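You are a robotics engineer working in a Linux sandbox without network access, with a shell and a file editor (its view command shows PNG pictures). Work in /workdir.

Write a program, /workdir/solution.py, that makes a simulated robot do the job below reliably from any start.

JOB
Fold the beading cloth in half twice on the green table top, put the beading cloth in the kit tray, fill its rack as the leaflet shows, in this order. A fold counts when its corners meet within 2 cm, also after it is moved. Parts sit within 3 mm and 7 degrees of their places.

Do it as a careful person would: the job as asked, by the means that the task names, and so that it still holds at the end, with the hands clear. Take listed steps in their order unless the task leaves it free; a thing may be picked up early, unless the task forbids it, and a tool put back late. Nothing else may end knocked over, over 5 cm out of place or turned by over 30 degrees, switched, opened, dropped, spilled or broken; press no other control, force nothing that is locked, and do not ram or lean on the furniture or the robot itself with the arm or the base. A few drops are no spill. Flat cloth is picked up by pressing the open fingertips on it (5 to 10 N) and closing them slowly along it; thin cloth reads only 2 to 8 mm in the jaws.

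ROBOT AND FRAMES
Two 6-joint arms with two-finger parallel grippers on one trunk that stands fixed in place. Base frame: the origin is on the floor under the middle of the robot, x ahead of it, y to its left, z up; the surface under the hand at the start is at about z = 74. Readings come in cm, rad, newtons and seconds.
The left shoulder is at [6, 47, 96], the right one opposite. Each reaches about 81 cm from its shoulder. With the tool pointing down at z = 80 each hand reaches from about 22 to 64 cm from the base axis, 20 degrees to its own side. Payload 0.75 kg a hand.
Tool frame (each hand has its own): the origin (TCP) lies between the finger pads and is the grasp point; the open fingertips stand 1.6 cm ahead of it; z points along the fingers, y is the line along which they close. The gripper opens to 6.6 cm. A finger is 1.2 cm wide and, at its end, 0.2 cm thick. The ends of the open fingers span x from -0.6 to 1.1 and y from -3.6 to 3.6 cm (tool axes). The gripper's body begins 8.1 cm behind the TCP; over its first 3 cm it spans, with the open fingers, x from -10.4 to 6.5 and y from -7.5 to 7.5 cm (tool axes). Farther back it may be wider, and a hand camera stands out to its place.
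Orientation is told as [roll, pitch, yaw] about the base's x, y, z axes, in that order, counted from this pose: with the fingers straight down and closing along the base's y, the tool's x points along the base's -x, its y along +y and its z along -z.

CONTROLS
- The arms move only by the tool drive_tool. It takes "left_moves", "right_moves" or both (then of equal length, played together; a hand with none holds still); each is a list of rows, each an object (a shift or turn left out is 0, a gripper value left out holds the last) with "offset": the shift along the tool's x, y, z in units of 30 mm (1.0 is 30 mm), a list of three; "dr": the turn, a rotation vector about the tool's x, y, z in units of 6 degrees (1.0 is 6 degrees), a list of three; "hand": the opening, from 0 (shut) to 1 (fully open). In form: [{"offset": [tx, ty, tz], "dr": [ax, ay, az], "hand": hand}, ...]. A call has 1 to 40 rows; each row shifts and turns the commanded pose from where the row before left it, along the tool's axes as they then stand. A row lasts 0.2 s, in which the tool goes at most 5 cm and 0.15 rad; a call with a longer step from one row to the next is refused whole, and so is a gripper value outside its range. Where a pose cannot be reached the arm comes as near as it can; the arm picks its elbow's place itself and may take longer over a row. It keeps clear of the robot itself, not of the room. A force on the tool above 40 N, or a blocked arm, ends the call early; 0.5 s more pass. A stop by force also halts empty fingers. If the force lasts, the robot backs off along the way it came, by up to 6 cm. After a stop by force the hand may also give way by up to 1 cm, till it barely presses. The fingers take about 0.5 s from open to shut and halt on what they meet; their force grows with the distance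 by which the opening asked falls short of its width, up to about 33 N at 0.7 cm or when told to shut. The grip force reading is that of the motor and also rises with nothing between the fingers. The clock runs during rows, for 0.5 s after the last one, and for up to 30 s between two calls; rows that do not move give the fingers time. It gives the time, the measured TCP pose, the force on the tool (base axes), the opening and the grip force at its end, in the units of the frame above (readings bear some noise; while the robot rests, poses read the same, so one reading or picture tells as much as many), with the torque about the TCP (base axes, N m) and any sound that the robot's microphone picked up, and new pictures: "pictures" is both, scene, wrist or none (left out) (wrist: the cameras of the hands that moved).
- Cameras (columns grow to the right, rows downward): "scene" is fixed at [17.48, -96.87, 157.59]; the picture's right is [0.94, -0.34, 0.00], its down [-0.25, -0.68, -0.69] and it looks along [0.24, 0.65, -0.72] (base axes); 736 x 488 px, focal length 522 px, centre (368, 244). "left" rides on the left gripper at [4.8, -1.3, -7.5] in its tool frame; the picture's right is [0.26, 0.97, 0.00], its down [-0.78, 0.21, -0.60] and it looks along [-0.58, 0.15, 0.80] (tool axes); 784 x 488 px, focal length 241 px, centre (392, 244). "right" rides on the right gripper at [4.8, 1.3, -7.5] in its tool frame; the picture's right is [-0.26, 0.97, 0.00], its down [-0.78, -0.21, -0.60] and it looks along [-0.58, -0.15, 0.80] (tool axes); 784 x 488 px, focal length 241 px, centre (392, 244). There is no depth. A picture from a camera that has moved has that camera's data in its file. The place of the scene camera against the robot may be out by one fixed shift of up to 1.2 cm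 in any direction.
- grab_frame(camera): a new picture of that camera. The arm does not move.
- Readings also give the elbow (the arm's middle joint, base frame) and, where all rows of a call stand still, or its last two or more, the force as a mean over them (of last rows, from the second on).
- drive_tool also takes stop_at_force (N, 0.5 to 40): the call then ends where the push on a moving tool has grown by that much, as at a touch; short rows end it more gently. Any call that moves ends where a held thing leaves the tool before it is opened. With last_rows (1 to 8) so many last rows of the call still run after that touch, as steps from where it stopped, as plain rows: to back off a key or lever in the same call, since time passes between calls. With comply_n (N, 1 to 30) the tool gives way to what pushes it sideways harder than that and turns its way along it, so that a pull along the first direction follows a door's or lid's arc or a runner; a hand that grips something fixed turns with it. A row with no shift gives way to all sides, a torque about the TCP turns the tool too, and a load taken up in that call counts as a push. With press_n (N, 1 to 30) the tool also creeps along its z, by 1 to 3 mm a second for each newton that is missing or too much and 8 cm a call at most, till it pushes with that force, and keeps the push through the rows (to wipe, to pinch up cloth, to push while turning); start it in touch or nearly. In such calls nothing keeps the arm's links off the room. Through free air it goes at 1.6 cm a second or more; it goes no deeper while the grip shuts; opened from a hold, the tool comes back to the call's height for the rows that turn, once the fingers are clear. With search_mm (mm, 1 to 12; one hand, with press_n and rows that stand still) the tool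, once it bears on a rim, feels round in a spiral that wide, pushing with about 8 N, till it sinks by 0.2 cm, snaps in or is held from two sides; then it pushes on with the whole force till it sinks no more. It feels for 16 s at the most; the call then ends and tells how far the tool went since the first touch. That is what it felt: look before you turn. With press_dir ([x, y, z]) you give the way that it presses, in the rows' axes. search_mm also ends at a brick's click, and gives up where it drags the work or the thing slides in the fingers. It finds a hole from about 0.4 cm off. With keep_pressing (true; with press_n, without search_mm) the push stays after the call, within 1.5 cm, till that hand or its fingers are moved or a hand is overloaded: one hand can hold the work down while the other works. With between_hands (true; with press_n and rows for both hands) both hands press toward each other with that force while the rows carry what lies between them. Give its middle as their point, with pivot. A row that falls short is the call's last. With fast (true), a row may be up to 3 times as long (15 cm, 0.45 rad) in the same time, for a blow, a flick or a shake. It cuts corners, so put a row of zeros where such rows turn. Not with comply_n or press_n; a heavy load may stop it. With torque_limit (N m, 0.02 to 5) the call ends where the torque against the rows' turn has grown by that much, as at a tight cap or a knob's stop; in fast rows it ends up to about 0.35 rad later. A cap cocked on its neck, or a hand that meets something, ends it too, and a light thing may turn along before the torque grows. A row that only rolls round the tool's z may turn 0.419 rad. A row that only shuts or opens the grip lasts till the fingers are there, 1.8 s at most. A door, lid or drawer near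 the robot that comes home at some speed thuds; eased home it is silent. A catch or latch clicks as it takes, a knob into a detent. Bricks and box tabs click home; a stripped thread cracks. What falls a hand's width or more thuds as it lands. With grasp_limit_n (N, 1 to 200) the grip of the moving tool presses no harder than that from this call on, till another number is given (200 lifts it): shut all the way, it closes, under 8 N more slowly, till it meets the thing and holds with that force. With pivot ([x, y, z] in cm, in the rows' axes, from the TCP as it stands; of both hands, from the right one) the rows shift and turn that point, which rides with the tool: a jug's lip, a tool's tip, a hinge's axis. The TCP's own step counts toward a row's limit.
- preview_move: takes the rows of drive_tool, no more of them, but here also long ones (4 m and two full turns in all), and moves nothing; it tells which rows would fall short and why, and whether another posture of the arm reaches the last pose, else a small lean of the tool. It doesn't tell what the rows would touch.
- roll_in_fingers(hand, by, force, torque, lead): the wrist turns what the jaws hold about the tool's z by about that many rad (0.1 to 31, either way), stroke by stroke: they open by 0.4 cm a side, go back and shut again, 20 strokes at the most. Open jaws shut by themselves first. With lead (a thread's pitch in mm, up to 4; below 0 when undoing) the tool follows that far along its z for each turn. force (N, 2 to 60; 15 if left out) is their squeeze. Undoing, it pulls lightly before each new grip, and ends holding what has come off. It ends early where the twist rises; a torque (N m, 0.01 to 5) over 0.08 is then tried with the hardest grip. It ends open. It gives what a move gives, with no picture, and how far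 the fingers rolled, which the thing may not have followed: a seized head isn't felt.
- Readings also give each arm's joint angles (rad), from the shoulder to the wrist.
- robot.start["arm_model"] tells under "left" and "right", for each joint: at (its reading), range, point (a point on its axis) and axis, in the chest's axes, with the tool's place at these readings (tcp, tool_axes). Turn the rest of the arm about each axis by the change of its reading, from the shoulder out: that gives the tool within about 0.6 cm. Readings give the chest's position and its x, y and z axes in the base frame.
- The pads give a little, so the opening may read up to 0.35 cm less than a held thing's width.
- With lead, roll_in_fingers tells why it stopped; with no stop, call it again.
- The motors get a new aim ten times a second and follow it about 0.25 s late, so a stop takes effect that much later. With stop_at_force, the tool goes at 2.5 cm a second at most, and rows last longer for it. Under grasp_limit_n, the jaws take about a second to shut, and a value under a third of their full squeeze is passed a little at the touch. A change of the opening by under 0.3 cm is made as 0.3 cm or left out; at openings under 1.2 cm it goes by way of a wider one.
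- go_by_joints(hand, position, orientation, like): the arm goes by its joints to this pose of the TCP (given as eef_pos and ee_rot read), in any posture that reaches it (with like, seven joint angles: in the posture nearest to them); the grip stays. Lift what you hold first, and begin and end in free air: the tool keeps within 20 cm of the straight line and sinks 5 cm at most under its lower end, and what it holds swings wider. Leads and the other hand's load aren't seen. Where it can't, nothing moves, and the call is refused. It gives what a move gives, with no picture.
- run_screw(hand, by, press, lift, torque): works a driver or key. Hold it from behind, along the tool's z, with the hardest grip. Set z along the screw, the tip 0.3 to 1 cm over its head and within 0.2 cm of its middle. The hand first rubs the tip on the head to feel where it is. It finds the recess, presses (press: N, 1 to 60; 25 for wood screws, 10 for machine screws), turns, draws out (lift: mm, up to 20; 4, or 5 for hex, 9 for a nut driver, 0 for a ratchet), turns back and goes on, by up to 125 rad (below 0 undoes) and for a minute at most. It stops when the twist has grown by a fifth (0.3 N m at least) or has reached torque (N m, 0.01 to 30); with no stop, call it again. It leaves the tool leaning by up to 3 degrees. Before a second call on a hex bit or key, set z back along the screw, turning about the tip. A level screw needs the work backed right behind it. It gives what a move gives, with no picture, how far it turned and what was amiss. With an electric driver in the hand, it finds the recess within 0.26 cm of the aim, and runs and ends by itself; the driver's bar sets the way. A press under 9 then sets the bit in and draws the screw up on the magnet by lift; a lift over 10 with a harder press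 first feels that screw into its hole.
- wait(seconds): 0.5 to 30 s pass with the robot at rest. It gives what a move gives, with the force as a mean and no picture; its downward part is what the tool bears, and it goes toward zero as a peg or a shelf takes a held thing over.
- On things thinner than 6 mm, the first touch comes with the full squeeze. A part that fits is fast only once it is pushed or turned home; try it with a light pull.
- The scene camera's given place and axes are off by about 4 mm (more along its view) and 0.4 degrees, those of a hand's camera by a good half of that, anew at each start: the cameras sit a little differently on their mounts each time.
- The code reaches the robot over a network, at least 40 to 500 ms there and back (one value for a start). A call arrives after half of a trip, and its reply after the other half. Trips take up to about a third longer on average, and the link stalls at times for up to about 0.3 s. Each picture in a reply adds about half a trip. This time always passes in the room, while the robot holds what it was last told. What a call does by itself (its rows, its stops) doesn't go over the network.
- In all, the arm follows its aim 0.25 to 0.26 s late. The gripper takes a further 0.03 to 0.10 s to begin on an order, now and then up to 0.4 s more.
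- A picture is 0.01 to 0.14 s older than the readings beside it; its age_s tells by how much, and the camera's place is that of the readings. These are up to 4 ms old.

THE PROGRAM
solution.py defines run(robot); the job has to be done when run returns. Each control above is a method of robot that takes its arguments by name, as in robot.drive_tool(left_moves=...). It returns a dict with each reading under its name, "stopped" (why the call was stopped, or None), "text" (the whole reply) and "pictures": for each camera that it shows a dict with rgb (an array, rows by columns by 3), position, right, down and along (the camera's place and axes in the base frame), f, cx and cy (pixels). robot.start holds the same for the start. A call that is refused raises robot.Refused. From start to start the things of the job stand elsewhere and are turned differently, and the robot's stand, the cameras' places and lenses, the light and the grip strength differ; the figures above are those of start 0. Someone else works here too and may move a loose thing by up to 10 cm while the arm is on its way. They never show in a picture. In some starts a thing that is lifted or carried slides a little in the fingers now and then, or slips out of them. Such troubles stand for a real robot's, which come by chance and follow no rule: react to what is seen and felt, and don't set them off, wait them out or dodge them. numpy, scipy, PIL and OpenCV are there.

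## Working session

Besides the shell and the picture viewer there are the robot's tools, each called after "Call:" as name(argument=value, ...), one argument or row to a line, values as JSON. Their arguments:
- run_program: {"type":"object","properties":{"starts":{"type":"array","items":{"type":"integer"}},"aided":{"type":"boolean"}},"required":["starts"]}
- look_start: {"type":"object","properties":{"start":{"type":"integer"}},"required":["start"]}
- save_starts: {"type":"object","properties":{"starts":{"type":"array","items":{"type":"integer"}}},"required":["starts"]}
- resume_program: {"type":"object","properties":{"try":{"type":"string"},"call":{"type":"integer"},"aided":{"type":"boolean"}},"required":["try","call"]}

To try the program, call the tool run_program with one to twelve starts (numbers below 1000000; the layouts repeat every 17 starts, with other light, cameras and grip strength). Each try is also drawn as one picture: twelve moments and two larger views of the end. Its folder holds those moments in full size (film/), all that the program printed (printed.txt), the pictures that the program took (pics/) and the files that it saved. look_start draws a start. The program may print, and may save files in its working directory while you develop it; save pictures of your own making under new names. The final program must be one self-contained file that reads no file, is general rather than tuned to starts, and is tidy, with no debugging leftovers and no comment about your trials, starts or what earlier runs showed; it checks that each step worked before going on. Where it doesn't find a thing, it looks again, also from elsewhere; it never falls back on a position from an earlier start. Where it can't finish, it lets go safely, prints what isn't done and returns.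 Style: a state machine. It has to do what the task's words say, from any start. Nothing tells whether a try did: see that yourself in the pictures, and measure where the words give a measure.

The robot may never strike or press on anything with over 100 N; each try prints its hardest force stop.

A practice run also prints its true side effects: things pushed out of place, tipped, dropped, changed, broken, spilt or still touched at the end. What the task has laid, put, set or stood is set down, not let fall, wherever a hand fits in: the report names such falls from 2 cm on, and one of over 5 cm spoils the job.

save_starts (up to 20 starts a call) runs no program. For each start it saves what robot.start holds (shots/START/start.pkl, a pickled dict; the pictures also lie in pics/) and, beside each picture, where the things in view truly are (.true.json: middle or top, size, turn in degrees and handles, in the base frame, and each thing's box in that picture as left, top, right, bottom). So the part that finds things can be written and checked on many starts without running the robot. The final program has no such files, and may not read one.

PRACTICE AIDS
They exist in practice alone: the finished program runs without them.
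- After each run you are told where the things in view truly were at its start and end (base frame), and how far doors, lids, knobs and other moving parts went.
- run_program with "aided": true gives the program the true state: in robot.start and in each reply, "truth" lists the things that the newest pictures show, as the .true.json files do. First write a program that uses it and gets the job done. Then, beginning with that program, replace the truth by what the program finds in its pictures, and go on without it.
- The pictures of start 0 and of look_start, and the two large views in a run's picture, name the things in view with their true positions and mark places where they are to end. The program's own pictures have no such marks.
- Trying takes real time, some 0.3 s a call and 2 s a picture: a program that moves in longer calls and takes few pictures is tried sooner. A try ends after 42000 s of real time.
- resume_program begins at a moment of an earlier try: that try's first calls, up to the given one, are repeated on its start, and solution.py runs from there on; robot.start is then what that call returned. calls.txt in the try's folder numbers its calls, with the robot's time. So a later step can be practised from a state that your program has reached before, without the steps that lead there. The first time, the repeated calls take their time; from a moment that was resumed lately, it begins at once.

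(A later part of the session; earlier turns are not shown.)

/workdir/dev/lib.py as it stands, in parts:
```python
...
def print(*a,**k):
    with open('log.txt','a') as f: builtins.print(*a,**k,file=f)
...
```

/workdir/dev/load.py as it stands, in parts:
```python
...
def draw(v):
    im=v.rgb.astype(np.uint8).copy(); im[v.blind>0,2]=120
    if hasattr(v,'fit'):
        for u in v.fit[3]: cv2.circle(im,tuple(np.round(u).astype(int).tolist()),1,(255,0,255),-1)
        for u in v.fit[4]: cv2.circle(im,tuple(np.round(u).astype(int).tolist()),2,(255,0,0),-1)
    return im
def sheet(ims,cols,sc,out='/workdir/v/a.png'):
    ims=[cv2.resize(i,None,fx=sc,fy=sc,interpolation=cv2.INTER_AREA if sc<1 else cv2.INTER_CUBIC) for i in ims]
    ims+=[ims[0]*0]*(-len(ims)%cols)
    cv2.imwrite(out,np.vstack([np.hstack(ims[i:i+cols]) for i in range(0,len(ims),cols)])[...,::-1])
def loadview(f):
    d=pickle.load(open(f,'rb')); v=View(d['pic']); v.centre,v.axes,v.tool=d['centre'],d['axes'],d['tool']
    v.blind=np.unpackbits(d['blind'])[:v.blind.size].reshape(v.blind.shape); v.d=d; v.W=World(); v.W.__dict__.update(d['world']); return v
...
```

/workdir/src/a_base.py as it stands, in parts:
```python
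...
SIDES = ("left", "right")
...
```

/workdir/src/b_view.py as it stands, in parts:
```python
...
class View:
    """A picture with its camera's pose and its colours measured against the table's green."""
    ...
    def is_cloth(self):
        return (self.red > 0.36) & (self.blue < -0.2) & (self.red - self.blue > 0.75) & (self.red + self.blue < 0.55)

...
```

```bash
cd /workdir && cat src/h_handle.py src/i_job.py
```

```text
def hand_points(opening):
    """Points all over the outside of a gripper, in the tool frame."""
    hulls = [place_finger(hull, opening, sign) for hull in FINGER_HULLS for sign in (1, -1)] + list(BODY_HULLS)
    points = np.vstack([np.linspace(hull[:, None], hull[None], 7).reshape(-1, 3) for hull in hulls])
    return np.unique(points.round(1), axis=0)


class Handler:
    """Finds the loose parts, picks them up, stands them on the table and seats them in the rack."""

    CLEAR_Z = 84.0  # carried at this height, a part's foot passes over everything
    HOVER_Z = 84.0  # the TCP's height for a close look
    REACH = 58.0
    LOOKOUTS = (("left", 30, 30, 98), ("left", 42, 32, 98), ("left", 54, 32, 96), ("right", 30, -10, 96),
                ("left", 36, 48, 98), ("right", 44, -16, 96), ("right", 26, -36, 94), ("left", 22, 20, 96),
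                ("left", 52, 50, 96), ("right", 44, -46, 96))

    def __init__(self, rig):
        self.rig, self.world = rig, rig.world
        self.known = {}  # the loose parts as last seen

    def note(self, view):
        """Remember the loose parts that a picture shows, and return them."""
        taken = self.world.filled | {part.name for part in self.rig.held.values() if part}
        found = find_parts(view, self.world, [name for name in SEATS if name not in taken])
        for name, part in found.items():
            old = self.known.get(name)
            if not old or part.range < max(old.range, 25) or norm(part.middle - old.middle) > 5:
                self.known[name] = part
        dbg("     found", *[f"{n} {p.middle[:2]} {'' if p.upright else 'LYING'} {p.score:.1f};" for n, p in found.items()])  #DBG
        return found

    def search(self, name):
        """Look around until the part shows; returns whether it did."""
        for side, *spot in self.LOOKOUTS:
            if name in self.note(self.travel(side, np.array(spot, float), attitude(0), JAW)):
                return True
        return False

    def lowest(self, side, R):
        """How far the fingers, or what they hold, hang below the TCP."""
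        part = self.rig.held[side]
        ends = [R @ part.at(z) - UP * part.radius * norm((R @ part.axis)[:2]) for z in (0, part.height)] if part else []
        return max([TIP] + [-end[2] for end in ends])

    def raised(self, side, p, R):
        return at_height(p, max(p[2], self.CLEAR_Z + self.lowest(side, R))), R

    def travel(self, side, p, R, *jaw):
        """Go up, across and down to a pose while the other hand makes way; returns the view from there."""
        rig, other = self.rig, SIDES[side == "left"]
        up, over = self.raised(side, *rig.pose(side)), self.raised(side, p, R)
        ways = {side: [up, up, (*over, *jaw), over, (p, R)]}
        if norm(rig.pose(other)[0] - PARKED[other][0]) > 6:
            ways[other] = [self.raised(other, *rig.pose(other))] * 2 + [PARKED[other]] * 3
        rig.move(ways, rest=1, pictures="wrist")
        rig.catch_up(side)
        return rig.view(side)

    def easiest(self, side, poses, opening, name):
        """Of these poses, the one that suits the arm and leaves the hand room; None where none will do."""
        others = [part for part in self.known.values() if part.name != name] + self.world.on_rack()
        hand, rated = hand_points(opening), []
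        for p, R in poses:
            twist = abs(wrap(heading(R[:, 1]) - np.pi / 2 - heading(p - shoulder(side))))
            if twist > 1.9 or stretch(side, p, R) > self.REACH or stretch(side, *self.raised(side, p, R)) > self.REACH + 1.5:
                continue
            points = p + hand @ R.T
            room = min([(points[:, 2] - self.world.floor(points)).min() + 1.3]
                       + [-part.depth_of(points).max() for part in others if norm(part.middle - p) < 18])
            if room > 0.1:
                rated.append((0.15 * twist + 1.5 * np.arccos(min(-R[2, 2], 1.0)) - min(room, 1.2), p, R))
        return min(rated, key=lambda item: item[0])[1:] if rated else None

    @staticmethod
    def width(part):
        return 2 * part.radius + 2.2

    @staticmethod
    def grip(part, R):
        """Where the TCP goes to take a part: the fingertips must stay above the rack when it is seated."""
        _, foot, _ = SEATS[part.name]
        return part.at(max(part.height - 1.7, max(RACK_Z - foot, 0.0) * 0.75 + 1.3)) - R @ PAD

    def plan(self, part):
        """The hand and the tool axes for taking a part, or None."""
        for side, leans in (("right", (0,)), ("left", (0, 6, 12, 18, 24, 30)), ("right", (8, 16, 24, 32))):
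            axes = [attitude(yaw, lean, yaw) for yaw in np.radians(np.arange(0, 360, 15)) for lean in np.radians(leans)]
            pose = self.easiest(side, [(self.grip(part, R), R) for R in axes], self.width(part), part.name)
            if pose:
                return side, pose[1]
        return None

    def pick(self, name):
        """Take a known part; returns the hand that holds it, or None where that has to be tried anew."""
        rig, part = self.rig, self.known[name]
        plan = self.plan(part)
        if not plan:
            del self.known[name]
            return None
        side, R = plan
        view = self.travel(side, at_height(self.grip(part, R), self.HOVER_Z), R, self.width(part))
        seen = self.note(view).get(name)
        if not seen:
            del self.known[name]
            return None
        if norm(seen.middle - part.middle) > 2.5 or not self.easiest(side, [(self.grip(seen, R), R)], self.width(part), name):
            return None
        for _ in range(3):
            p = self.grip(seen, R)
            rig.settle({side: (at_height(p, self.HOVER_Z), R)}, within=0.3, tries=2, rise=1.8)
            view = rig.look({side: [(p, R)]}, step=2.0, rest=1)[side]
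            seen, share = settled_on_edges(seen.matched(view, (AHEAD, LEFT)), view)
            off = self.grip(seen, R) - rig.pose(side)[0]
            dbg("AT", name, side, off @ R, "%.2f" % share)  #DBG
            if share > 0.25 and (abs(at_height(off, 0.0) @ R) < [0.4, 0.6, 1.0]).all():
                break
            rig.move({side: [(at_height(rig.pose(side)[0], self.HOVER_Z + 1), R)]}, step=2.0)
        else:
            return None
        if off[2] < -0.25:
            rig.catch_up(side)
            rig.move({side: [(rig.pose(side)[0] + UP * off[2], R)]}, rest=1)
        held = seen.into(*rig.pose(side))
        rig.jaws(side, 0.0)
        del self.known[name]
        if abs(rig.opening(side) - (2 * part.radius - 0.2)) > 0.5:
            self.release(side, part)
            return None
        rig.held[side] = held.moved(-LEFT * held.middle[1])
        rig.catch_up(side)
        return side

    def release(self, side, part):
        rig = self.rig
        rig.held[side] = None
        rig.jaws(side, self.width(part))
        p, R = rig.pose(side)
        rig.catch_up(side)
        rig.move({side: [(p + UP * 2, R), (at_height(p, max(p[2] + 4, self.HOVER_Z + 2)), R)]}, step=2.0, rest=1, pictures="wrist")
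        return rig.view(side)

    def upright(self, side, foot, yaw):
        """The pose, with about this yaw, that holds the part upright with its foot at a point."""
        part, R = self.rig.held[side], self.rig.pose(side)[1]
        R = turn_onto(R @ part.axis, UP) @ R
        R = turn(UP * (yaw + np.pi / 2 - heading(R[:, 1]))) @ R
        return foot - R @ part.foot, R

    def sink(self, side, depth, force):
        """Press the held part down until it has sunk this deep or sinks no more."""
        goal = self.rig.pose(side)[0][2] - depth
        for _ in range(5):
            before = self.rig.pose(side)[0][2]
            self.rig.press({side: int(np.clip(5 * (before - goal) + 3, 5, 18))}, force)
            if self.rig.pose(side)[0][2] < goal + 0.15 or self.rig.pose(side)[0][2] > before - 0.15:
                break

    def clear_spots(self):
        """Free places on the table for a part from this hand, the best first; both hands' ground comes first."""
        spots = level_grid((24, -30), (56, 40), 2.0, TABLE_Z).reshape(-1, 3)
        free = self.world.on_table(spots, 5.0) & ~self.world.in_tray(spots, 7.0)
        for part in self.known.values():
            free &= norm(spots - at_height(part.middle, TABLE_Z)) > 7.0
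        spots = spots[free]
        far = np.max([norm((spots - shoulder(hand))[:, :2]) for hand in SIDES], axis=0)
        return spots[np.argsort(np.maximum(far, 55.0) + 0.05 * abs(spots[:, 0] - 38))]

    def stand(self, side):
        """Stand the held part on the table where the right hand reaches it."""
        rig, part = self.rig, self.rig.held[side]
        for spot in self.clear_spots()[:40]:
            poses = [self.upright(side, spot, yaw) for yaw in np.radians(np.arange(0, 360, 15))]
            pose = self.easiest(side, poses, self.width(part), part.name)
            if pose:
                break
        else:
            raise Trouble(f"there is no room to set down the {part.name}")
        yaw = heading(pose[1][:, 1]) - np.pi / 2
        self.travel(side, *self.upright(side, spot + UP * 3.0, yaw))
        rig.move({side: [self.upright(side, spot + UP * 0.8, yaw)]}, step=1.5, rest=1)
        self.sink(side, rig.held[side].out_of(*rig.pose(side)).foot[2] - TABLE_Z + 0.1, 3)
        part = rig.held[side].out_of(*rig.pose(side))
        dbg("STOOD", part.name, part.foot, np.degrees(part.axis[:2]))  #DBG
        self.known[part.name] = Part(part.name, at_height(part.foot, TABLE_Z))
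        self.note(self.release(side, part))

    def over_seat(self, z, aside=0.0):
        """The right hand's pose that holds its part upright over its place, with the camera on the rack's empty side."""
        tray, name = self.world.tray, self.rig.held["right"].name
        return self.upright("right", from_frame(tray, [RACK_X + aside, SEATS[name][0], z]), tray[2] + np.pi / 2)

    def miss(self):
        """How far the foot of the right hand's part is from its place."""
        part = self.rig.held["right"].out_of(*self.rig.pose("right"))
        return part.foot - self.world.seat(part.name).foot

    def line_up(self, z):
        """Bring the part's foot exactly over its place; returns False where it has slid in the fingers."""
        for _ in range(4):
            self.rig.settle({"right": self.over_seat(z)}, tries=1, rise=1.7, pictures="wrist")
            if self.rig.view("right", refit=False).slid:
                return False
            dbg("OVER", self.miss(), np.degrees(self.rig.held["right"].out_of(*self.rig.pose("right")).axis[:2]))  #DBG
            if norm(self.miss()[:2]) < 0.09:
                break
        return True

    def seat(self):
        """One try at putting the right hand's part in its place; returns False where the tray was not in sight."""
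        rig, world, part = self.rig, self.world, self.rig.held["right"]
        _, floor, entry = SEATS[part.name]
        world.doubt_tray(0.15)
        if self.travel("right", *self.over_seat(PIN_Z + 1.7, aside=2.2)).tray_share < 0.35:
            return False
        if not self.line_up(entry + 0.8):
            return True
        self.sink("right", self.miss()[2], 4)
        dbg("PRESSED", part.name, self.miss())  #DBG
        if self.miss()[2] > entry - floor - 0.5:
            rig.press({"right": 3}, 5, search_mm=3)
            dbg("SEARCHED", self.miss(), rig.reply["text"][-200:].replace("\n", " "))  #DBG
        if 0.5 < self.miss()[2] < entry - floor - 0.3:
            self.sink("right", self.miss()[2], 8)
            dbg("FORCED", self.miss())  #DBG
        if self.miss()[2] < 0.5:
            world.filled.add(part.name)
            self.sits(part.name, self.release("right", part))
        else:
            p, R = rig.pose("right")
            rig.move({"right": [(p + UP * (entry + 2.5 - floor - self.miss()[2]), R)]}, step=1.5)
        return True

    def sits(self, name, view):
        """Whether a picture shows the part in its place; if not it counts as loose again."""
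        seat = self.world.seat(name)
        part, share = seat.fitted(view, (0.2, 0.2, 0.2, 0.03, 0.03, 0.002))
        votes, in_sight = part.match(view)
        dbg("SITS", name, part.foot - seat.foot, np.degrees(part.axis[:2]), "%.2f %.1f/%.1f" % (share, votes, in_sight))  #DBG
        if share < 0.2 or votes < -0.3 * in_sight or norm(part.middle - seat.middle) > 0.6:
            self.world.filled.discard(name)
        return name in self.world.filled


# ------------------------------------------------------------------ the job

class State(Enum):
    CALIBRATE = auto()
    FIND_TRAY = auto()
    INSPECT_CLOTH = auto()
    FIRST_FOLD = auto()
    SECOND_FOLD = auto()
    SMOOTH = auto()
    MAKE_ROOM = auto()
    STOW = auto()
    NEXT_PART = auto()
    SEARCH = auto()
    PICK = auto()
    STAND = auto()
    SEAT = auto()
    RECOVER = auto()
    FINISH = auto()


class Job:
    """The state machine: each state is the method of its name and returns the next state."""

    TRIES = {State.INSPECT_CLOTH: 24, State.NEXT_PART: 30, State.PICK: 14, State.RECOVER: 8}

    def __init__(self, robot):
        self.robot, self.rig = robot, Rig(robot)
        self.world, self.folder, self.handler = self.rig.world, Folder(self.rig), Handler(self.rig)
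        self.cloth = self.view = None  # the cloth as last seen, and the right hand's view of it
        self.centre, self.folds, self.stowed = None, 0, False
        self.part = None  # the name of the part whose turn it is
        self.tries = Counter()

    def run(self):
        state = State.CALIBRATE
        try:
            while state is not State.FINISH:
                dbg("STATE", state.name, self.part or "")  #DBG
                self.tries[state, self.part] += 1
                if self.tries[state, self.part] > self.TRIES.get(state, 6):
                    raise Trouble(f"the step '{state.name.lower().replace('_', ' ')}' keeps failing")
                try:
                    state = getattr(self, state.name.lower())()
                except (Interrupted, self.robot.Refused) as event:
                    dbg("EVENT", event)  #DBG
                    state = State.RECOVER
        except Trouble as trouble:
            print(f"Stopping: {trouble}.")
        self.finish()

    def calibrate(self):
        rig, world = self.rig, self.world
        rig.drive({side: [{"hand": 1.0}] for side in SIDES}, pictures="both")
        for side in SIDES:
            shot = View(rig.reply["pictures"][side]), rig.opening(side)
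            world.mount[side] = mounted_camera(side, fit_mount(side, [shot]))
        if not world.find_table([View(rig.reply["pictures"]["scene"])] + [rig.view(side) for side in SIDES]):
            rig.move({side: [PARKED[side]] for side in SIDES})
            return State.CALIBRATE
        return State.FIND_TRAY

    def find_tray(self):
        rig, world = self.rig, self.world
        views = [rig.view(side) for side in SIDES if side in rig.reply["pictures"] and not world.tray_found]
        x, y = ((28, -27), (22, -38), (34, -16))[(self.tries[State.FIND_TRAY, self.part] - 1) % 3]
        ways = {side: [self.handler.raised(side, *rig.pose(side))] for side in SIDES}
        ways["left"].append((np.array([33.0, 20.0, 96.0]), attitude(-0.3)))
        ways["right"].append((np.array([x, y, 96.0]), attitude(0)))
        world.tray_found = False
        views += rig.look(ways).values()
        pose = world.search_tray(views)
        if pose is None:
            return State.FIND_TRAY
        world.set_tray(pose)
        if rig.view("right").tray_share < 0.35:
            return State.FIND_TRAY
        dbg("table", world.table, "tray", world.tray)  #DBG
        if self.centre is None:
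            self.cloth = Cloth(views, at_height(world.table, 0.0) - AHEAD * 8)
            self.centre = self.cloth.centre
            if self.cloth.folds == 0:
                return State.FIRST_FOLD
        return State.NEXT_PART if self.stowed else State.INSPECT_CLOTH

    def inspect_cloth(self):
        """Look at the cloth and choose the step that it needs next."""
        cloth, self.view = self.folder.look(self.centre, self.folds)
        dbg("CLOTH", cloth.folds, cloth.size, round(cloth.area), cloth.centre, self.centre, cloth.sure * 1); corners(self.rig, f"look{self.folds}")  #DBG
        if cloth.area < 100:
            self.centre = None
            return State.FIND_TRAY
        expected = cloth.folds == self.folds and norm((cloth.centre - self.centre)[:2]) < 4
        self.cloth, self.centre = cloth, cloth.centre
        if not expected:
            self.folds = cloth.folds if cloth.folds is not None else int(np.argmin(abs(cloth.area - np.array([1000, 520, 260]))))
            return State.INSPECT_CLOTH
        if cloth.folds < 2:
            return (State.FIRST_FOLD, State.SECOND_FOLD)[cloth.folds]
        if self.world.in_tray(cloth.corners).all():
            self.stowed = True
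            return State.NEXT_PART
        if cloth.has_ear(self.view) and self.tries[State.SMOOTH, None] < 2:
            return State.SMOOTH
        return State.MAKE_ROOM if self.folder.lack_of_room(cloth) > 1.5 else State.STOW

    def expect(self, centre, folds):
        """After a move with the cloth: where to look for it and for how many folds."""
        if centre is not None:
            self.centre, self.folds = centre, folds
        return State.INSPECT_CLOTH

    def first_fold(self):
        return self.expect(self.folder.first_fold(self.cloth), 1)

    def second_fold(self):
        return self.expect(self.folder.second_fold(self.cloth, self.view), 2)

    def smooth(self):
        self.folder.smooth(self.cloth)
        return State.INSPECT_CLOTH

    def make_room(self):
        return self.expect(self.folder.draw_away(self.cloth), 2)

    def stow(self):
        return self.expect(self.folder.stow(self.cloth), 2)

    def holder(self):
        return next((side for side in SIDES if self.rig.held[side]), None)

    def next_part(self):
        """Choose the leaflet's next part and the step that it needs."""
        self.part = next((name for name in SEATS if name not in self.world.filled), None)
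        side = self.holder()
        if side:
            straight = self.rig.held[side].axis[2] < -0.9
            return State.SEAT if side == "right" and straight else State.STAND
        if self.part is None:
            return State.FINISH
        return State.PICK if self.part in self.handler.known else State.SEARCH

    def search(self):
        return State.PICK if self.handler.search(self.part) else State.SEARCH

    def pick(self):
        self.handler.pick(self.part)
        return State.NEXT_PART

    def stand(self):
        self.handler.stand(self.holder())
        return State.NEXT_PART

    def seat(self):
        return State.NEXT_PART if self.handler.seat() else State.FIND_TRAY

    def recover(self):
        """After a cut-short move: free the hands from the cloth, lift them and look anew."""
        rig = self.rig
        rig.catch_up(*SIDES)
        if not self.world.tray_found:
            return State.FIND_TRAY if self.world.table_found else State.CALIBRATE
        if not self.stowed:
            self.folder.let_go(SIDES)
            return State.INSPECT_CLOTH
        rig.move({side: [self.handler.raised(side, *rig.pose(side))] for side in SIDES}, step=2.0)
        return State.NEXT_PART

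    def finish(self):
        """Set down what is held, clear the hands away and tell what is not done."""
        rig = self.rig
        try:
            if self.holder():
                self.handler.stand(self.holder())
            rig.move({side: [self.handler.raised(side, *rig.pose(side)), (*PARKED[side], JAW)] for side in SIDES})
        except (Trouble, Interrupted, self.robot.Refused) as event:
            print(f"The hands could not be cleared away: {event}.")
        undone = ["fold the cloth twice"] * (self.folds < 2) + ["put the cloth in the tray"] * (not self.stowed)
        undone += [f"put the {name} in the rack" for name in SEATS if name not in self.world.filled]
        print("Not done: " + ", ".join(undone) + "." if undone else "The job is done.")
        dbg("UNDONE", undone)  #DBG


def run(robot):
    Job(robot).run()
def corners(rig, tag=""):  #DBG
    for t in [t for t in (rig.truth or []) if t["name"] == "beading cloth"][:1]:  #DBG
        dbg(tag, "TRUE", t["own_corners"], t["top_z"], t["lies_open"])  #DBG
def run(robot):  #DBG
    try:  #DBG
        Job(robot).run()  #DBG
    except Exception:  #DBG
        import traceback; dbg("CRASH", traceback.format_exc()[-700:].replace("\n", " | "))  #DBG
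```

```bash
cd /workdir && cat lg.sh; ./lg.sh 031 115 MAKE_ROOM 60 'view|settle' | cut -c1-190; ls runs/031_start115 | head -20; sed -n 1,5p runs/031_start115/calls.txt | cut -c1-300
```

```text
#!/bin/bash
# lg.sh RUN START from-regex [n] [filter]
awk -v pat="$3" '$0~pat{f=1} f' runs/$1_start$2/log.txt | grep -v -E "STATE NEXT|${5:-zzzz}" | head -${4:-30} | sed -e 's/  */ /g' -e 's/ w[0-9]* n/ n/' -e 's/ pictures//' -e 's/ press_dir//' -e 's/array//g' | cut -c1-165
STATE MAKE_ROOM 
 [26] t67.7 n12 l [35.88 4.52 77.11] -29.33 F2.9 T-0.11 o0.0 g23.9 r [ 36.29 -20.49 91.46] 0.04 F-0.1 T0.02 o6.58 g0.0 
 [27] t69.6 n6 l [36.06 4.29 75.64] -29.73 F5.5 T-0.14 o0.0 g23.7 press_n 
 [28] t72.4 n11 l [36.66 12.14 76.32] -35.43 F8.0 T0.00 o0.0 g23.1 press_n 
 [29] t74.4 n7 l [36.03 19.22 83.61] -33.28 F-8.4 T-0.07 o0.0 g23.0 
STATE INSPECT_CLOTH 
 [30] t75.3 n11 r [ 36.13 -17.67 92.17] 3.76 F0.1 T0.10 o6.58 g0.1 l [35.9 19.35 83.72] -33.28 F-11.0 T-0.06 o0.0 g23.8 
CLOTH None [13.08 18.35] 169 [39.73 10.39 74.8 ] [36.62 10.73 74.8 ] [0 0 1 0]
look2 TRUE [[29.8, 18.7, 74.3], [29.8, 18.4, 74.4], [29.9, 17.9, 74.6], [30.1, 17.9, 74.1]] 76.3 0.28
STATE INSPECT_CLOTH 
 [31] t76.6 n10 r [ 36.67 -14.35 92.25] 7.31 F0.1 T0.15 o6.58 g0.0 l [35.73 19.57 83.82] -33.21 F-11.2 T-0.05 o0.0 g23.6 
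CLOTH 2 [14.58 18.18] 208 [39.01 11.17 74.8 ] [39.73 10.39 74.8 ] [0 0 1 1]
look2 TRUE [[29.8, 18.7, 74.3], [29.8, 18.4, 74.4], [29.9, 17.9, 74.6], [30.1, 17.9, 74.1]] 76.3 0.28
STATE SMOOTH 
 [32] t80.5 n15 r [40.63 9.93 77.2 ] 31.66 F2.7 T0.10 o0.0 g23.5 
 [33] t82.0 n16 r [42.84 12.16 76.87] 40.41 F4.3 T0.06 o0.0 g22.9 
STATE INSPECT_CLOTH 
 [34] t83.3 n8 r [42.42 11.36 77.97] 38.92 F-6.4 T0.09 o1.1 g0.0 l [35.63 19.67 83.83] -33.10 F-9.0 T-0.07 o0.0 g23.7 
CLOTH None [ 9.87 18.59] 114 [39.9 11.84 74.8 ] [39.01 11.17 74.8 ] [0 0 0 0]
look2 TRUE [[29.8, 18.7, 74.3], [29.8, 18.4, 74.4], [29.9, 17.9, 74.6], [30.1, 17.9, 74.1]] 76.2 0.28
STATE INSPECT_CLOTH 
 [35] t84.9 n8 r [41.93 11.2 80.61] 38.54 F-4.6 T-0.04 o2.0 g0.0 l [35.55 19.86 83.84] -32.99 F-7.9 T-0.07 o0.0 g23.0 
CLOTH None [10.74 17.54] 138 [38.95 11.49 74.8 ] [39.9 11.84 74.8 ] [0 0 0 0]
look2 TRUE [[29.8, 18.7, 74.3], [29.8, 18.4, 74.4], [29.9, 17.9, 74.6], [30.1, 17.9, 74.1]] 76.2 0.28
STATE INSPECT_CLOTH 
 [36] t86.0 n8 r [41.4 11.13 82.77] 38.33 F-4.8 T-0.09 o2.8 g0.1 l [35.46 20.03 83.92] -32.86 F-9.4 T-0.02 o0.0 g24.1 
CLOTH None [11.55 17.4 ] 161 [39. 11.42 74.8 ] [38.95 11.49 74.8 ] [0 0 0 1]
look2 TRUE [[29.8, 18.7, 74.3], [29.8, 18.4, 74.4], [29.9, 17.9, 74.6], [30.1, 17.9, 74.1]] 76.2 0.28
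STATE INSPECT_CLOTH 
 [37] t87.7 n8 r [40.86 11.06 84.3 ] 37.30 F-3.9 T-0.09 o3.4 g0.0 l [35.29 20.21 83.94] -32.83 F-8.8 T-0.04 o0.0 g23.4 
CLOTH None [12.51 17.15] 179 [39.18 11.26 74.8 ] [39. 11.42 74.8 ] [0 0 0 1]
look2 TRUE [[29.8, 18.7, 74.3], [29.8, 18.4, 74.4], [29.9, 17.9, 74.6], [30.1, 17.9, 74.1]] 76.2 0.28
STATE INSPECT_CLOTH 
 [38] t88.8 n8 r [40.6 10.87 85.94] 36.96 F-3.8 T-0.09 o3.9 g0.0 l [35.37 20.41 84. ] -32.81 F-5.7 T0.01 o0.0 g23.3 
CLOTH None [12.81 17.19] 192 [39.01 11.04 74.8 ] [39.18 11.26 74.8 ] [0 0 0 1]
look2 TRUE [[29.8, 18.7, 74.3], [29.8, 18.4, 74.4], [29.9, 17.9, 74.6], [30.1, 17.9, 74.1]] 76.2 0.28
STATE INSPECT_CLOTH 
 [39] t90.4 n8 r [40.11 10.63 86.95] 36.16 F-3.5 T-0.08 o4.3 g0.0 l [35.23 20.5 84.1 ] -32.59 F-10.2 T-0.05 o0.0 g23.3 
CLOTH 2 [13.58 16.97] 204 [38.68 10.97 74.8 ] [39.01 11.04 74.8 ] [0 0 0 1]
look2 TRUE [[29.8, 18.7, 74.3], [29.8, 18.4, 74.4], [29.9, 17.9, 74.6], [30.1, 17.9, 74.1]] 76.2 0.28
STATE SMOOTH 
 [40] t92.7 n7 r [38.78 10.11 79.04] 29.47 F3.0 T0.10 o0.0 g23.4 
 [41] t94.4 n16 r [42.09 13.36 77.25] 43.73 F4.8 T0.08 o0.0 g23.4 
STATE INSPECT_CLOTH 
 [42] t95.7 n8 r [41.7 12.37 78.42] 41.85 F-4.9 T-0.06 o1.1 g0.0 l [35.15 20.53 84.09] -32.71 F-7.9 T-0.03 o0.0 g23.2 
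CLOTH None [10.7 17.44] 105 [39.08 11.9 74.8 ] [38.68 10.97 74.8 ] [0 0 0 0]
look2 TRUE [[29.8, 18.7, 74.3], [29.8, 18.4, 74.4], [29.9, 17.9, 74.6], [30.1, 17.9, 74.1]] 76.2 0.28
STATE INSPECT_CLOTH 
 [43] t97.3 n8 r [41.27 12.06 80.93] 41.04 F-5.9 T0.00 o2.0 g0.1 l [35.03 20.7 84.08] -32.50 F-7.1 T-0.04 o0.0 g23.6 
CLOTH None [11.85 17.4 ] 135 [38.84 11.7 74.8 ] [39.08 11.9 74.8 ] [0 0 0 0]
look2 TRUE [[29.8, 18.7, 74.3], [29.8, 18.4, 74.4], [29.9, 17.9, 74.6], [30.1, 17.9, 74.1]] 76.2 0.28
STATE INSPECT_CLOTH 
 [44] t98.9 n8 r [40.83 11.81 82.87] 39.86 F-4.8 T-0.05 o2.8 g0.1 l [34.93 20.78 84.16] -32.49 F-7.8 T-0.05 o0.0 g23.6 
CLOTH None [12.45 17.25] 156 [38.56 11.62 74.8 ] [38.84 11.7 74.8 ] [0 0 0 1]
look2 TRUE [[29.8, 18.7, 74.3], [29.8, 18.4, 74.4], [29.9, 17.9, 74.6], [30.1, 17.9, 74.1]] 76.2 0.28
STATE INSPECT_CLOTH 
 [45] t100.5 n8 r [40.37 11.65 84.67] 38.91 F-4.2 T-0.04 o3.4 g0.1 l [34.92 20.89 84.2 ] -32.37 F-6.5 T-0.02 o0.0 g23.7 
CLOTH None [13.18 17.07] 176 [38.68 11.32 74.8 ] [38.56 11.62 74.8 ] [0 0 0 1]
look2 TRUE [[29.8, 18.7, 74.3], [29.8, 18.4, 74.4], [29.9, 17.9, 74.6], [30.1, 17.9, 74.1]] 76.2 0.28
STATE INSPECT_CLOTH 
calls.txt
film
film.png
log.txt
pics
printed.txt
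solution.py
v001_left.pkl
v001_right.pkl
v002_left.pkl
v002_right.pkl
v003_left.pkl
v003_right.pkl
v013_left.pkl
v013_right.pkl
v021_right.pkl
v022_right.pkl
v025_right.pkl
v030_left.pkl
v030_right.pkl
1 0.8 s drive_tool
2 4.5 s drive_tool
3 9.4 s drive_tool
4 12.1 s drive_tool
5 13.8 s drive_tool
```

```bash
cd /workdir && OMP_NUM_THREADS=1 python3 -c "
import pickle,numpy as np
np.set_printoptions(precision=3,suppress=True,linewidth=170)
s=pickle.load(open('shots/0/start.pkl','rb'))
print(s.keys())
for side in ('left','right'):
    m=s['arm_model'][side]
    print(side, {k:v for k,v in m.items() if k!='joints'} if isinstance(m,dict) else '')
    for j in (m['joints'] if isinstance(m,dict) and 'joints' in m else m): print(j)
print(s['left_joint angles'] if 'left_joint angles' in s else None)
"
```

```text
dict_keys(['stopped', 'text', 't', 'left_eef_pos', 'left_ee_rot', 'left_wrist_force', 'left_torque', 'left_opening', 'left_gripper_force', 'left_joint angles', 'left_elbow', 'right_eef_pos', 'right_ee_rot', 'right_wrist_force', 'right_torque', 'right_opening', 'right_gripper_force', 'right_joint angles', 'right_elbow', 'chest position', 'chest axes', 'pictures', 'arm_model'])
left {'at': [0.65363, 0.31398, 0.0, 1.39871, 0.00105, 1.45107, 0.65136], 'range': [[-3.05433, 3.05433], [-1.81514, 1.22173], [0.0, 0.0], [0.03491, 3.10669], [-3.05433, 3.05433], [-1.8326, 2.19911], [-3.05433, 3.05433]], 'point': [[6.0, 47.0, -4.8], [6.0, 47.0, 0.0], [6.0, 47.0, 0.0], [17.85, 37.92, 26.69], [33.57, 25.88, 23.86], [41.43, 19.86, 22.45], [41.24, 20.0, 11.98]], 'axis': [[0.0, 0.0, -1.0], [0.608, 0.7939, 0.0], [0.0, 0.0, 0.0], [0.608, 0.7939, 0.0], [-0.7859, 0.6019, 0.1415], [0.6079, 0.794, -0.0011], [0.0183, -0.0127, 0.9998]], 'slides': [False, False, False, False, False, False, False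], 'tcp': [41.07, 20.12, 2.48], 'tool_axes': [[-0.9998, 0.0012, 0.0175], [0.0014, 0.9999, 0.0126], [-0.0175, 0.0127, -0.9998]]}
at
range
point
axis
slides
tcp
tool_axes
right {'at': [0.89047, 0.21049, 0.0, 1.29137, -0.00035, 1.66225, 0.88593], 'range': [[-3.05433, 3.05433], [-1.81514, 1.22173], [0.0, 0.0], [0.03491, 3.10669], [-3.05433, 3.05433], [-1.8326, 2.19911], [-3.05433, 3.05433]], 'point': [[6.0, -47.0, -4.81], [6.0, -47.0, 0.0], [6.0, -47.0, 0.0], [13.61, -37.6, 28.09], [26.16, -22.09, 29.47], [32.43, -14.34, 30.16], [32.29, -14.52, 19.69]], 'axis': [[0.0, 0.0, 1.0], [-0.7773, 0.6291, 0.0], [0.0, 0.0, 0.0], [-0.7773, 0.6291, 0.0], [0.6276, 0.7755, 0.0689], [-0.7773, 0.6291, -0.0003], [-0.0139, -0.0177, -0.9997]], 'slides': [False, False, False, False, False, False, False], 'tcp': [32.16, -14.69, 10.19], 'tool_axes': [[-0.9999, -0.0036, 0.0131], [-0.0038, 0.9998, -0.0176], [-0.0131, -0.0177, -0.9998]]}
at
range
point
axis
slides
tcp
tool_axes
[0.653, 0.314, 0.0, 1.398, 0.002, 1.45, 0.651]
```

```bash
cd /workdir && cat dev/load.py t26.py; ls e2*.py; ./lg.sh 031 103 'STATE FIND_TRAY' 14 'settle' | cut -c1-190
```

```text
import glob,sys,os
src=''.join(open(f).read() for f in sorted(glob.glob('/workdir/src/*.py')))
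exec(compile(src,'all','exec'),globals())
def dbg(*a):
    if VERB: print(*a)
VERB=False
def readpose(r,h): return np.array(r[h+'_eef_pos']),Rotation.from_euler('xyz',r[h+'_ee_rot']).as_matrix()@POINTING_DOWN
def mkview(W,r,h):
    v=View(r['pictures'][h]); v.centre,v.axes=W.mount[h]
    for sg in(1,-1):
        for hull in FINGER_HULLS: cv2.fillConvexPoly(v.blind,cv2.convexHull(np.round(v.pixel(place_finger(hull,r[h+'_opening'],sg))).astype(np.int32)),1)
    v.blind=cv2.dilate(v.blind,np.ones((5,5),np.uint8))
    v.tool=W.true_pose(h,*readpose(r,h)); v.centre,v.axes=W.camera(h,*v.tool)
    return v
def draw(v):
    im=v.rgb.astype(np.uint8).copy(); im[v.blind>0,2]=120
    if hasattr(v,'fit'):
        for u in v.fit[3]: cv2.circle(im,tuple(np.round(u).astype(int).tolist()),1,(255,0,255),-1)
        for u in v.fit[4]: cv2.circle(im,tuple(np.round(u).astype(int).tolist()),2,(255,0,0),-1)
    return im
def sheet(ims,cols,sc,out='/workdir/v/a.png'):
    ims=[cv2.resize(i,None,fx=sc,fy=sc,interpolation=cv2.INTER_AREA if sc<1 else cv2.INTER_CUBIC) for i in ims]
    ims+=[ims[0]*0]*(-len(ims)%cols)
    cv2.imwrite(out,np.vstack([np.hstack(ims[i:i+cols]) for i in range(0,len(ims),cols)])[...,::-1])
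def loadview(f):
    d=pickle.load(open(f,'rb')); v=View(d['pic']); v.centre,v.axes,v.tool=d['centre'],d['axes'],d['tool']
    v.blind=np.unpackbits(d['blind'])[:v.blind.size].reshape(v.blind.shape); v.d=d; v.W=World(); v.W.__dict__.update(d['world']); return v
def toolview(f):
    v=loadview(f); v.centre,v.axes=v.W.mount[v.d['side']]; return v
exec(open('dev/load.py').read())
sheet([draw(loadview(f)) for f in sys.argv[1:]],2,0.9)
e2.py
e20.py
e21.py
e22.py
STATE FIND_TRAY 
 view left (90, 90, 97) 0 0.00 [ 0.45 0.57 -0.2 ] [ 5.19 -3.37 1.17] [0. 0. 0.]
 view right (67, 67, 113) 0 0.00 [-0.07 0. 0.08] [-2.09 -2.35 0.02] [0. 0. 0.]
 [2] t4.1 n8 l [33.23 20.07 96.38] 0.12 F1.9 T-0.06 o6.61 g0.1 r [ 28.03 -26.67 95.99] 0.35 F0.6 T0.11 o6.61 g0.0 
 view left (98, 105, 137) 0 0.00 [-0.01 -0. 0.13] [0.25 0.36 0.38] [0. 0. 0.]
 view right [0, 0, 0] 0 0.00 [0. 0. 0.] [0. 0. 0.] [0. 0. 0.]
tray score (np.float32(1468.5627), ([ 29.04, -35.37, -0.01]))
 view right (137, 151, 260) 97 0.65 [-0.08 0.19 -0.05] [-0.51 -0.06 -0.19] [ 0.28 -0.02 0.01]
table [54.02 -2.73 -0.02] tray [ 29.32 -35.38 -0.01]
STATE INSPECT_CLOTH 
 [3] t7.6 n6 l [32.05 20.89 95.77] 0.17 F0.1 T-0.06 o4.21 g0.0 r [ 31.57 -13.44 96.02] -0.00 F-0.8 T0.13 o4.21 g0.1 
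 view left (88, 88, 91) 0 0.00 [ 0.07 -0.17 0.13] [0.27 0.21 0.3 ] [0. 0.1 0. ]
 view right (191, 192, 251) 102 0.85 [ 0.25 -0.17 0.19] [0.38 0.06 0.36] [-0.04 -0.04 -0. ]
CLOTH None [21.99 21.18] 322 [36.15 6.24 74.1 ] [40.79 3.73 74.1 ] [1 1 0 0]
```

```bash
cd /workdir && ls runs/031_start103/v*.pkl | head -12; OMP_NUM_THREADS=1 python3 t26.py runs/031_start103/v003_left.pkl runs/031_start103/v003_right.pkl runs/031_start103/v004_left.pkl runs/031_start103/v004_right.pkl 2>&1 | tail -5
```

```text
runs/031_start103/v001_left.pkl
runs/031_start103/v001_right.pkl
runs/031_start103/v002_left.pkl
runs/031_start103/v002_right.pkl
runs/031_start103/v003_left.pkl
runs/031_start103/v003_right.pkl
runs/031_start103/v004_left.pkl
runs/031_start103/v004_right.pkl
runs/031_start103/v005_left.pkl
runs/031_start103/v005_right.pkl
runs/031_start103/v006_left.pkl
runs/031_start103/v006_right.pkl
```

```bash
cd /workdir && cat > t31.py <<'E'
exec(open('dev/load.py').read())
ims=[]
for f in sys.argv[1:]:
    v=loadview(f); im=draw(v); m=v.is_cloth()
    im2=im.copy(); im2[m]=(255,255,255)
    ims+=[im,im2]
    print(f,v.green,v.level)
sheet(ims,2,0.8)
E
OMP_NUM_THREADS=1 python3 t31.py runs/031_start103/v003_left.pkl runs/031_start103/v003_right.pkl
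```

```text
runs/031_start103/v003_left.pkl (-0.12304544448852539, -0.19415807723999023) 217.77993774414062
runs/031_start103/v003_right.pkl (-0.06882762908935547, -0.18772339820861816) 231.58807373046875
```

View /workdir/v/a.png

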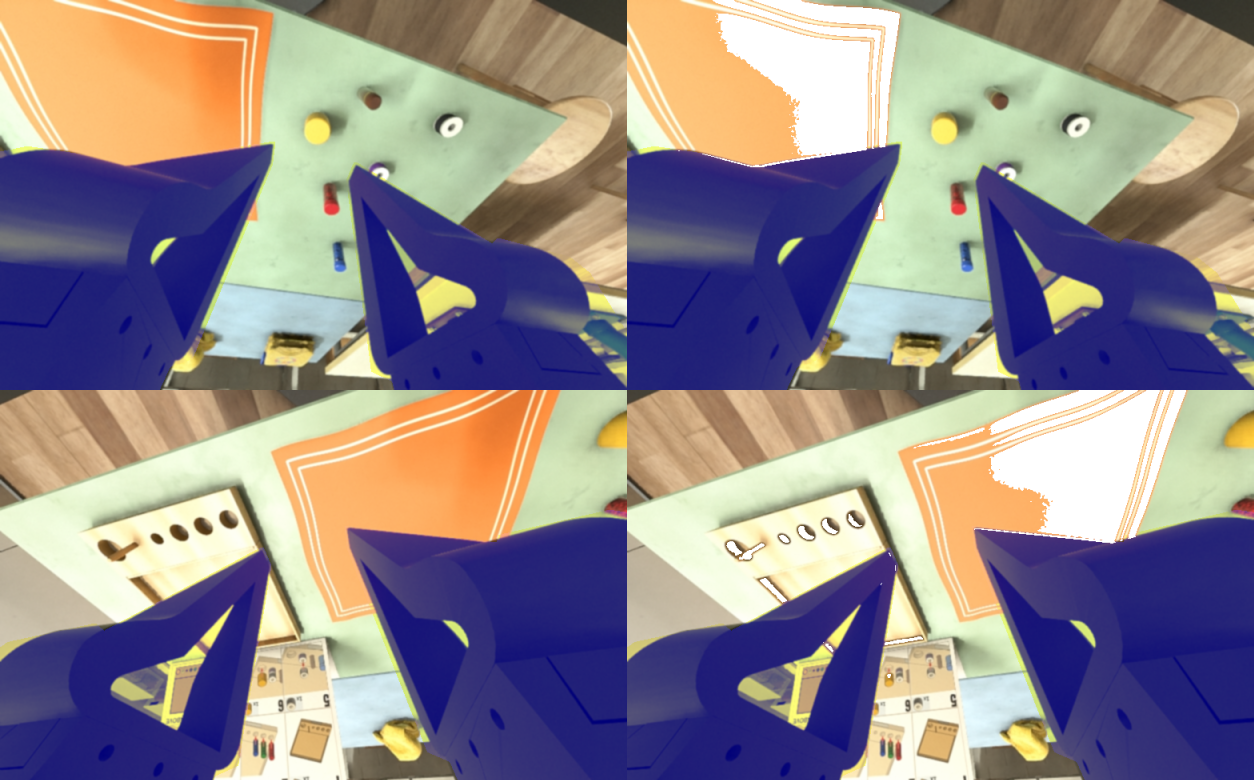

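```bash
cd /workdir && cat > t32.py <<'E'
exec(open('dev/load.py').read())
v=loadview('runs/031_start103/v003_left.pkl')
for uv in [(60,40),(100,130),(170,100),(230,100),(280,100),(400,250),(350,60)]:
    print(uv,v.rgb[uv[1],uv[0]],round(v.red[uv[1],uv[0]],2),round(v.blue[uv[1],uv[0]],2))
v=loadview('runs/031_start103/v003_right.pkl')
for uv in [(400,150),(420,250),(480,120),(620,60),(250,220),(200,200),(330,130),(100,60),(370,350)]:
    print(uv,v.rgb[uv[1],uv[0]],round(v.red[uv[1],uv[0]],2),round(v.blue[uv[1],uv[0]],2))
for s in [102,103,104,105,106,107,108,109,112,113,114,115]:
    o=[]
    for side in SIDES:
        v=loadview(f'runs/031_start{s}/v002_{side}.pkl'); o.append((round(v.level),np.round(v.green,2)))
    print(s,o)
lv=[]
for s in range(17):
    st=pickle.load(open(f'shots/{s}/start.pkl','rb')); lv.append([round(View(st['pictures'][k]).level) for k in ('scene','left','right')])
print(lv)
E
OMP_NUM_THREADS=1 python3 t32.py
```

```text
(60, 40) [254.65 193.37 116.42] 0.39 -0.28
(100, 130) [254.91 194.68 120.39] 0.38 -0.26
(170, 100) [254.31 187.28 110.08] 0.42 -0.3
(230, 100) [254.88 169.51  87.63] 0.51 -0.41
(280, 100) [246.41 136.03  57.4 ] 0.69 -0.58
(400, 250) [200.24 229.4  188.36] -0.01 0.01
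(350, 60) [188.21 213.87 175.36] 0.0 0.01
(400, 150) [254.14 183.18 110.44] 0.38 -0.28
(420, 250) [247.19 192.95 132.82] 0.31 -0.16
(480, 120) [254.23 175.06 100.13] 0.42 -0.33
(620, 60) [239.48 126.27  52.14] 0.67 -0.6
(250, 220) [254.74 254.39 214.11] 0.07 0.02
(200, 200) [255.   254.88 231.44] 0.07 0.1
(330, 130) [239.96 253.1  219.47] 0.02 0.05
(100, 60) [208.77 172.5  133.24] 0.25 -0.05
(370, 350) [236.45 210.77 159.61] 0.18 -0.08
102 [(153, array([-0.05, -0.23])), (166, array([-0.11, -0.2 ]))]
103 [(211, array([-0.12, -0.19])), (229, array([-0.08, -0.19]))]
104 [(225, array([-0.04, -0.19])), (139, array([-0.11, -0.16]))]
105 [(170, array([-0.09, -0.19])), (166, array([-0.09, -0.18]))]
106 [(185, array([-0.06, -0.2 ])), (164, array([-0.06, -0.19]))]
107 [(161, array([-0.1 , -0.15])), (190, array([-0.07, -0.18]))]
108 [(173, array([-0.05, -0.2 ])), (187, array([-0.11, -0.16]))]
109 [(150, array([-0.05, -0.21])), (192, array([-0.03, -0.25]))]
112 [(184, array([-0.06, -0.18])), (181, array([-0.07, -0.18]))]
113 [(151, array([-0.08, -0.19])), (165, array([-0.06, -0.2 ]))]
114 [(142, array([-0.11, -0.13])), (149, array([-0.08, -0.16]))]
115 [(170, array([-0.04, -0.22])), (190, array([-0.08, -0.21]))]
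[[182, 152, 168], [202, 210, 183], [204, 157, 192], [166, 160, 164], [179, 199, 168], [178, 163, 184], [188, 157, 187], [219, 168, 187], [197, 193, 183], [163, 186, 180], [172, 148, 174], [206, 149, 181], [149, 147, 141], [153, 156, 165], [191, 232, 192], [185, 177, 197], [159, 181, 187]]
```

Call:
save_starts(
  starts=[2000,2001,2002,2003,2004,2005,2006,2007,2008,2009,2010,2011,2012,2013,2014,2015,2016,2017,2018,2019],
)

```text
shots/2000: start.pkl, pics/000_scene.true.json, pics/000_right.true.json, pics/000_left.true.json
shots/2001: start.pkl, pics/000_scene.true.json, pics/000_right.true.json, pics/000_left.true.json
shots/2002: start.pkl, pics/000_scene.true.json, pics/000_right.true.json, pics/000_left.true.json
shots/2003: start.pkl, pics/000_scene.true.json, pics/000_right.true.json, pics/000_left.true.json
shots/2004: start.pkl, pics/000_scene.true.json, pics/000_right.true.json, pics/000_left.true.json
shots/2005: start.pkl, pics/000_scene.true.json, pics/000_right.true.json, pics/000_left.true.json
shots/2006: start.pkl, pics/000_scene.true.json, pics/000_right.true.json, pics/000_left.true.json
shots/2007: start.pkl, pics/000_scene.true.json, pics/000_right.true.json, pics/000_left.true.json
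shots/2008: start.pkl, pics/000_scene.true.json, pics/000_right.true.json, pics/000_left.true.json
shots/2009: start.pkl, pics/000_scene.true.json, pics/000_right.true.json, pics/000_left.true.json
shots/2010: start.pkl, pics/000_scene.true.json, pics/000_right.true.json, pics/000_left.true.json
shots/2011: start.pkl, pics/000_scene.true.json, pics/000_right.true.json, pics/000_left.true.json
shots/2012: start.pkl, pics/000_scene.true.json, pics/000_right.true.json, pics/000_left.true.json
shots/2013: start.pkl, pics/000_scene.true.json, pics/000_right.true.json, pics/000_left.true.json
shots/2014: start.pkl, pics/000_scene.true.json, pics/000_right.true.json, pics/000_left.true.json
shots/2015: start.pkl, pics/000_scene.true.json, pics/000_right.true.json, pics/000_left.true.json
shots/2016: start.pkl, pics/000_scene.true.json, pics/000_right.true.json, pics/000_left.true.json
shots/2017: start.pkl, pics/000_scene.true.json, pics/000_right.true.json, pics/000_left.true.json
shots/2018: start.pkl, pics/000_scene.true.json, pics/000_right.true.json, pics/000_left.true.json
shots/2019: start.pkl, pics/000_scene.true.json, pics/000_right.true.json, pics/000_left.true.json
```

Call:
save_starts(
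  starts=[2020,2021,2022,2023,2024,2025,2026,2027,2028,2029,2030,2031,2032,2033,2034,2035,2036,2037,2038,2039],
)

```text
shots/2020: start.pkl, pics/000_scene.true.json, pics/000_right.true.json, pics/000_left.true.json
shots/2021: start.pkl, pics/000_scene.true.json, pics/000_right.true.json, pics/000_left.true.json
shots/2022: start.pkl, pics/000_scene.true.json, pics/000_right.true.json, pics/000_left.true.json
shots/2023: start.pkl, pics/000_scene.true.json, pics/000_right.true.json, pics/000_left.true.json
shots/2024: start.pkl, pics/000_scene.true.json, pics/000_right.true.json, pics/000_left.true.json
shots/2025: start.pkl, pics/000_scene.true.json, pics/000_right.true.json, pics/000_left.true.json
shots/2026: start.pkl, pics/000_scene.true.json, pics/000_right.true.json, pics/000_left.true.json
shots/2027: start.pkl, pics/000_scene.true.json, pics/000_right.true.json, pics/000_left.true.json
shots/2028: start.pkl, pics/000_scene.true.json, pics/000_right.true.json, pics/000_left.true.json
shots/2029: start.pkl, pics/000_scene.true.json, pics/000_right.true.json, pics/000_left.true.json
shots/2030: start.pkl, pics/000_scene.true.json, pics/000_right.true.json, pics/000_left.true.json
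shots/2031: start.pkl, pics/000_scene.true.json, pics/000_right.true.json, pics/000_left.true.json
shots/2032: start.pkl, pics/000_scene.true.json, pics/000_right.true.json, pics/000_left.true.json
shots/2033: start.pkl, pics/000_scene.true.json, pics/000_right.true.json, pics/000_left.true.json
shots/2034: start.pkl, pics/000_scene.true.json, pics/000_right.true.json, pics/000_left.true.json
shots/2035: start.pkl, pics/000_scene.true.json, pics/000_right.true.json, pics/000_left.true.json
shots/2036: start.pkl, pics/000_scene.true.json, pics/000_right.true.json, pics/000_left.true.json
shots/2037: start.pkl, pics/000_scene.true.json, pics/000_right.true.json, pics/000_left.true.json
shots/2038: start.pkl, pics/000_scene.true.json, pics/000_right.true.json, pics/000_left.true.json
shots/2039: start.pkl, pics/000_scene.true.json, pics/000_right.true.json, pics/000_left.true.json
```

```bash
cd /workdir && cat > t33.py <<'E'
exec(open('dev/load.py').read())
rows=[]
for s in list(range(17))+list(range(2000,2040)):
    st=pickle.load(open(f'shots/{s}/start.pkl','rb'))
    for k in ('left','right'):
        v=View(st['pictures'][k]); g=cv2.Laplacian(st['pictures'][k]['rgb'][...,1].astype(np.float32),cv2.CV_32F)
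        rows.append((round(v.level),s,k,np.round(v.green,2).tolist(),round(float(np.median(abs(g))),1)))
rows.sort()
print(rows[:6]); print(rows[-8:])
print('red',min(r[3][0] for r in rows),max(r[3][0] for r in rows),'blue',min(r[3][1] for r in rows),max(r[3][1] for r in rows), 'noise',sorted(r[4] for r in rows)[::12])
ims=[pickle.load(open(f'shots/{s}/start.pkl','rb'))['pictures'][k]['rgb'] for _,s,k,_,_ in rows[-6:]+rows[:3]]
sheet(ims,3,0.55)
E
OMP_NUM_THREADS=1 python3 t33.py
```

```text
[(141, 12, 'right', [-0.03, -0.23], 4.0), (141, 2003, 'left', [-0.06, -0.17], 2.0), (143, 2018, 'left', [-0.09, -0.15], 5.0), (144, 2007, 'left', [-0.11, -0.18], 2.0), (147, 12, 'left', [-0.03, -0.24], 4.0), (148, 10, 'left', [-0.06, -0.2], 6.0)]
[(203, 2037, 'right', [-0.06, -0.18], 3.0), (210, 1, 'left', [-0.03, -0.22], 3.0), (214, 2011, 'right', [-0.07, -0.22], 2.0), (214, 2014, 'right', [-0.16, -0.12], 6.0), (218, 2008, 'right', [-0.08, -0.19], 4.0), (232, 14, 'left', [-0.12, -0.18], 4.0), (233, 2021, 'right', [-0.03, -0.21], 5.0), (233, 2032, 'left', [-0.08, -0.21], 2.0)]
red -0.16 -0.02 blue -0.26 -0.11 noise [2.0, 2.0, 2.0, 3.0, 3.0, 4.0, 4.0, 5.0, 5.0, 6.0]
```

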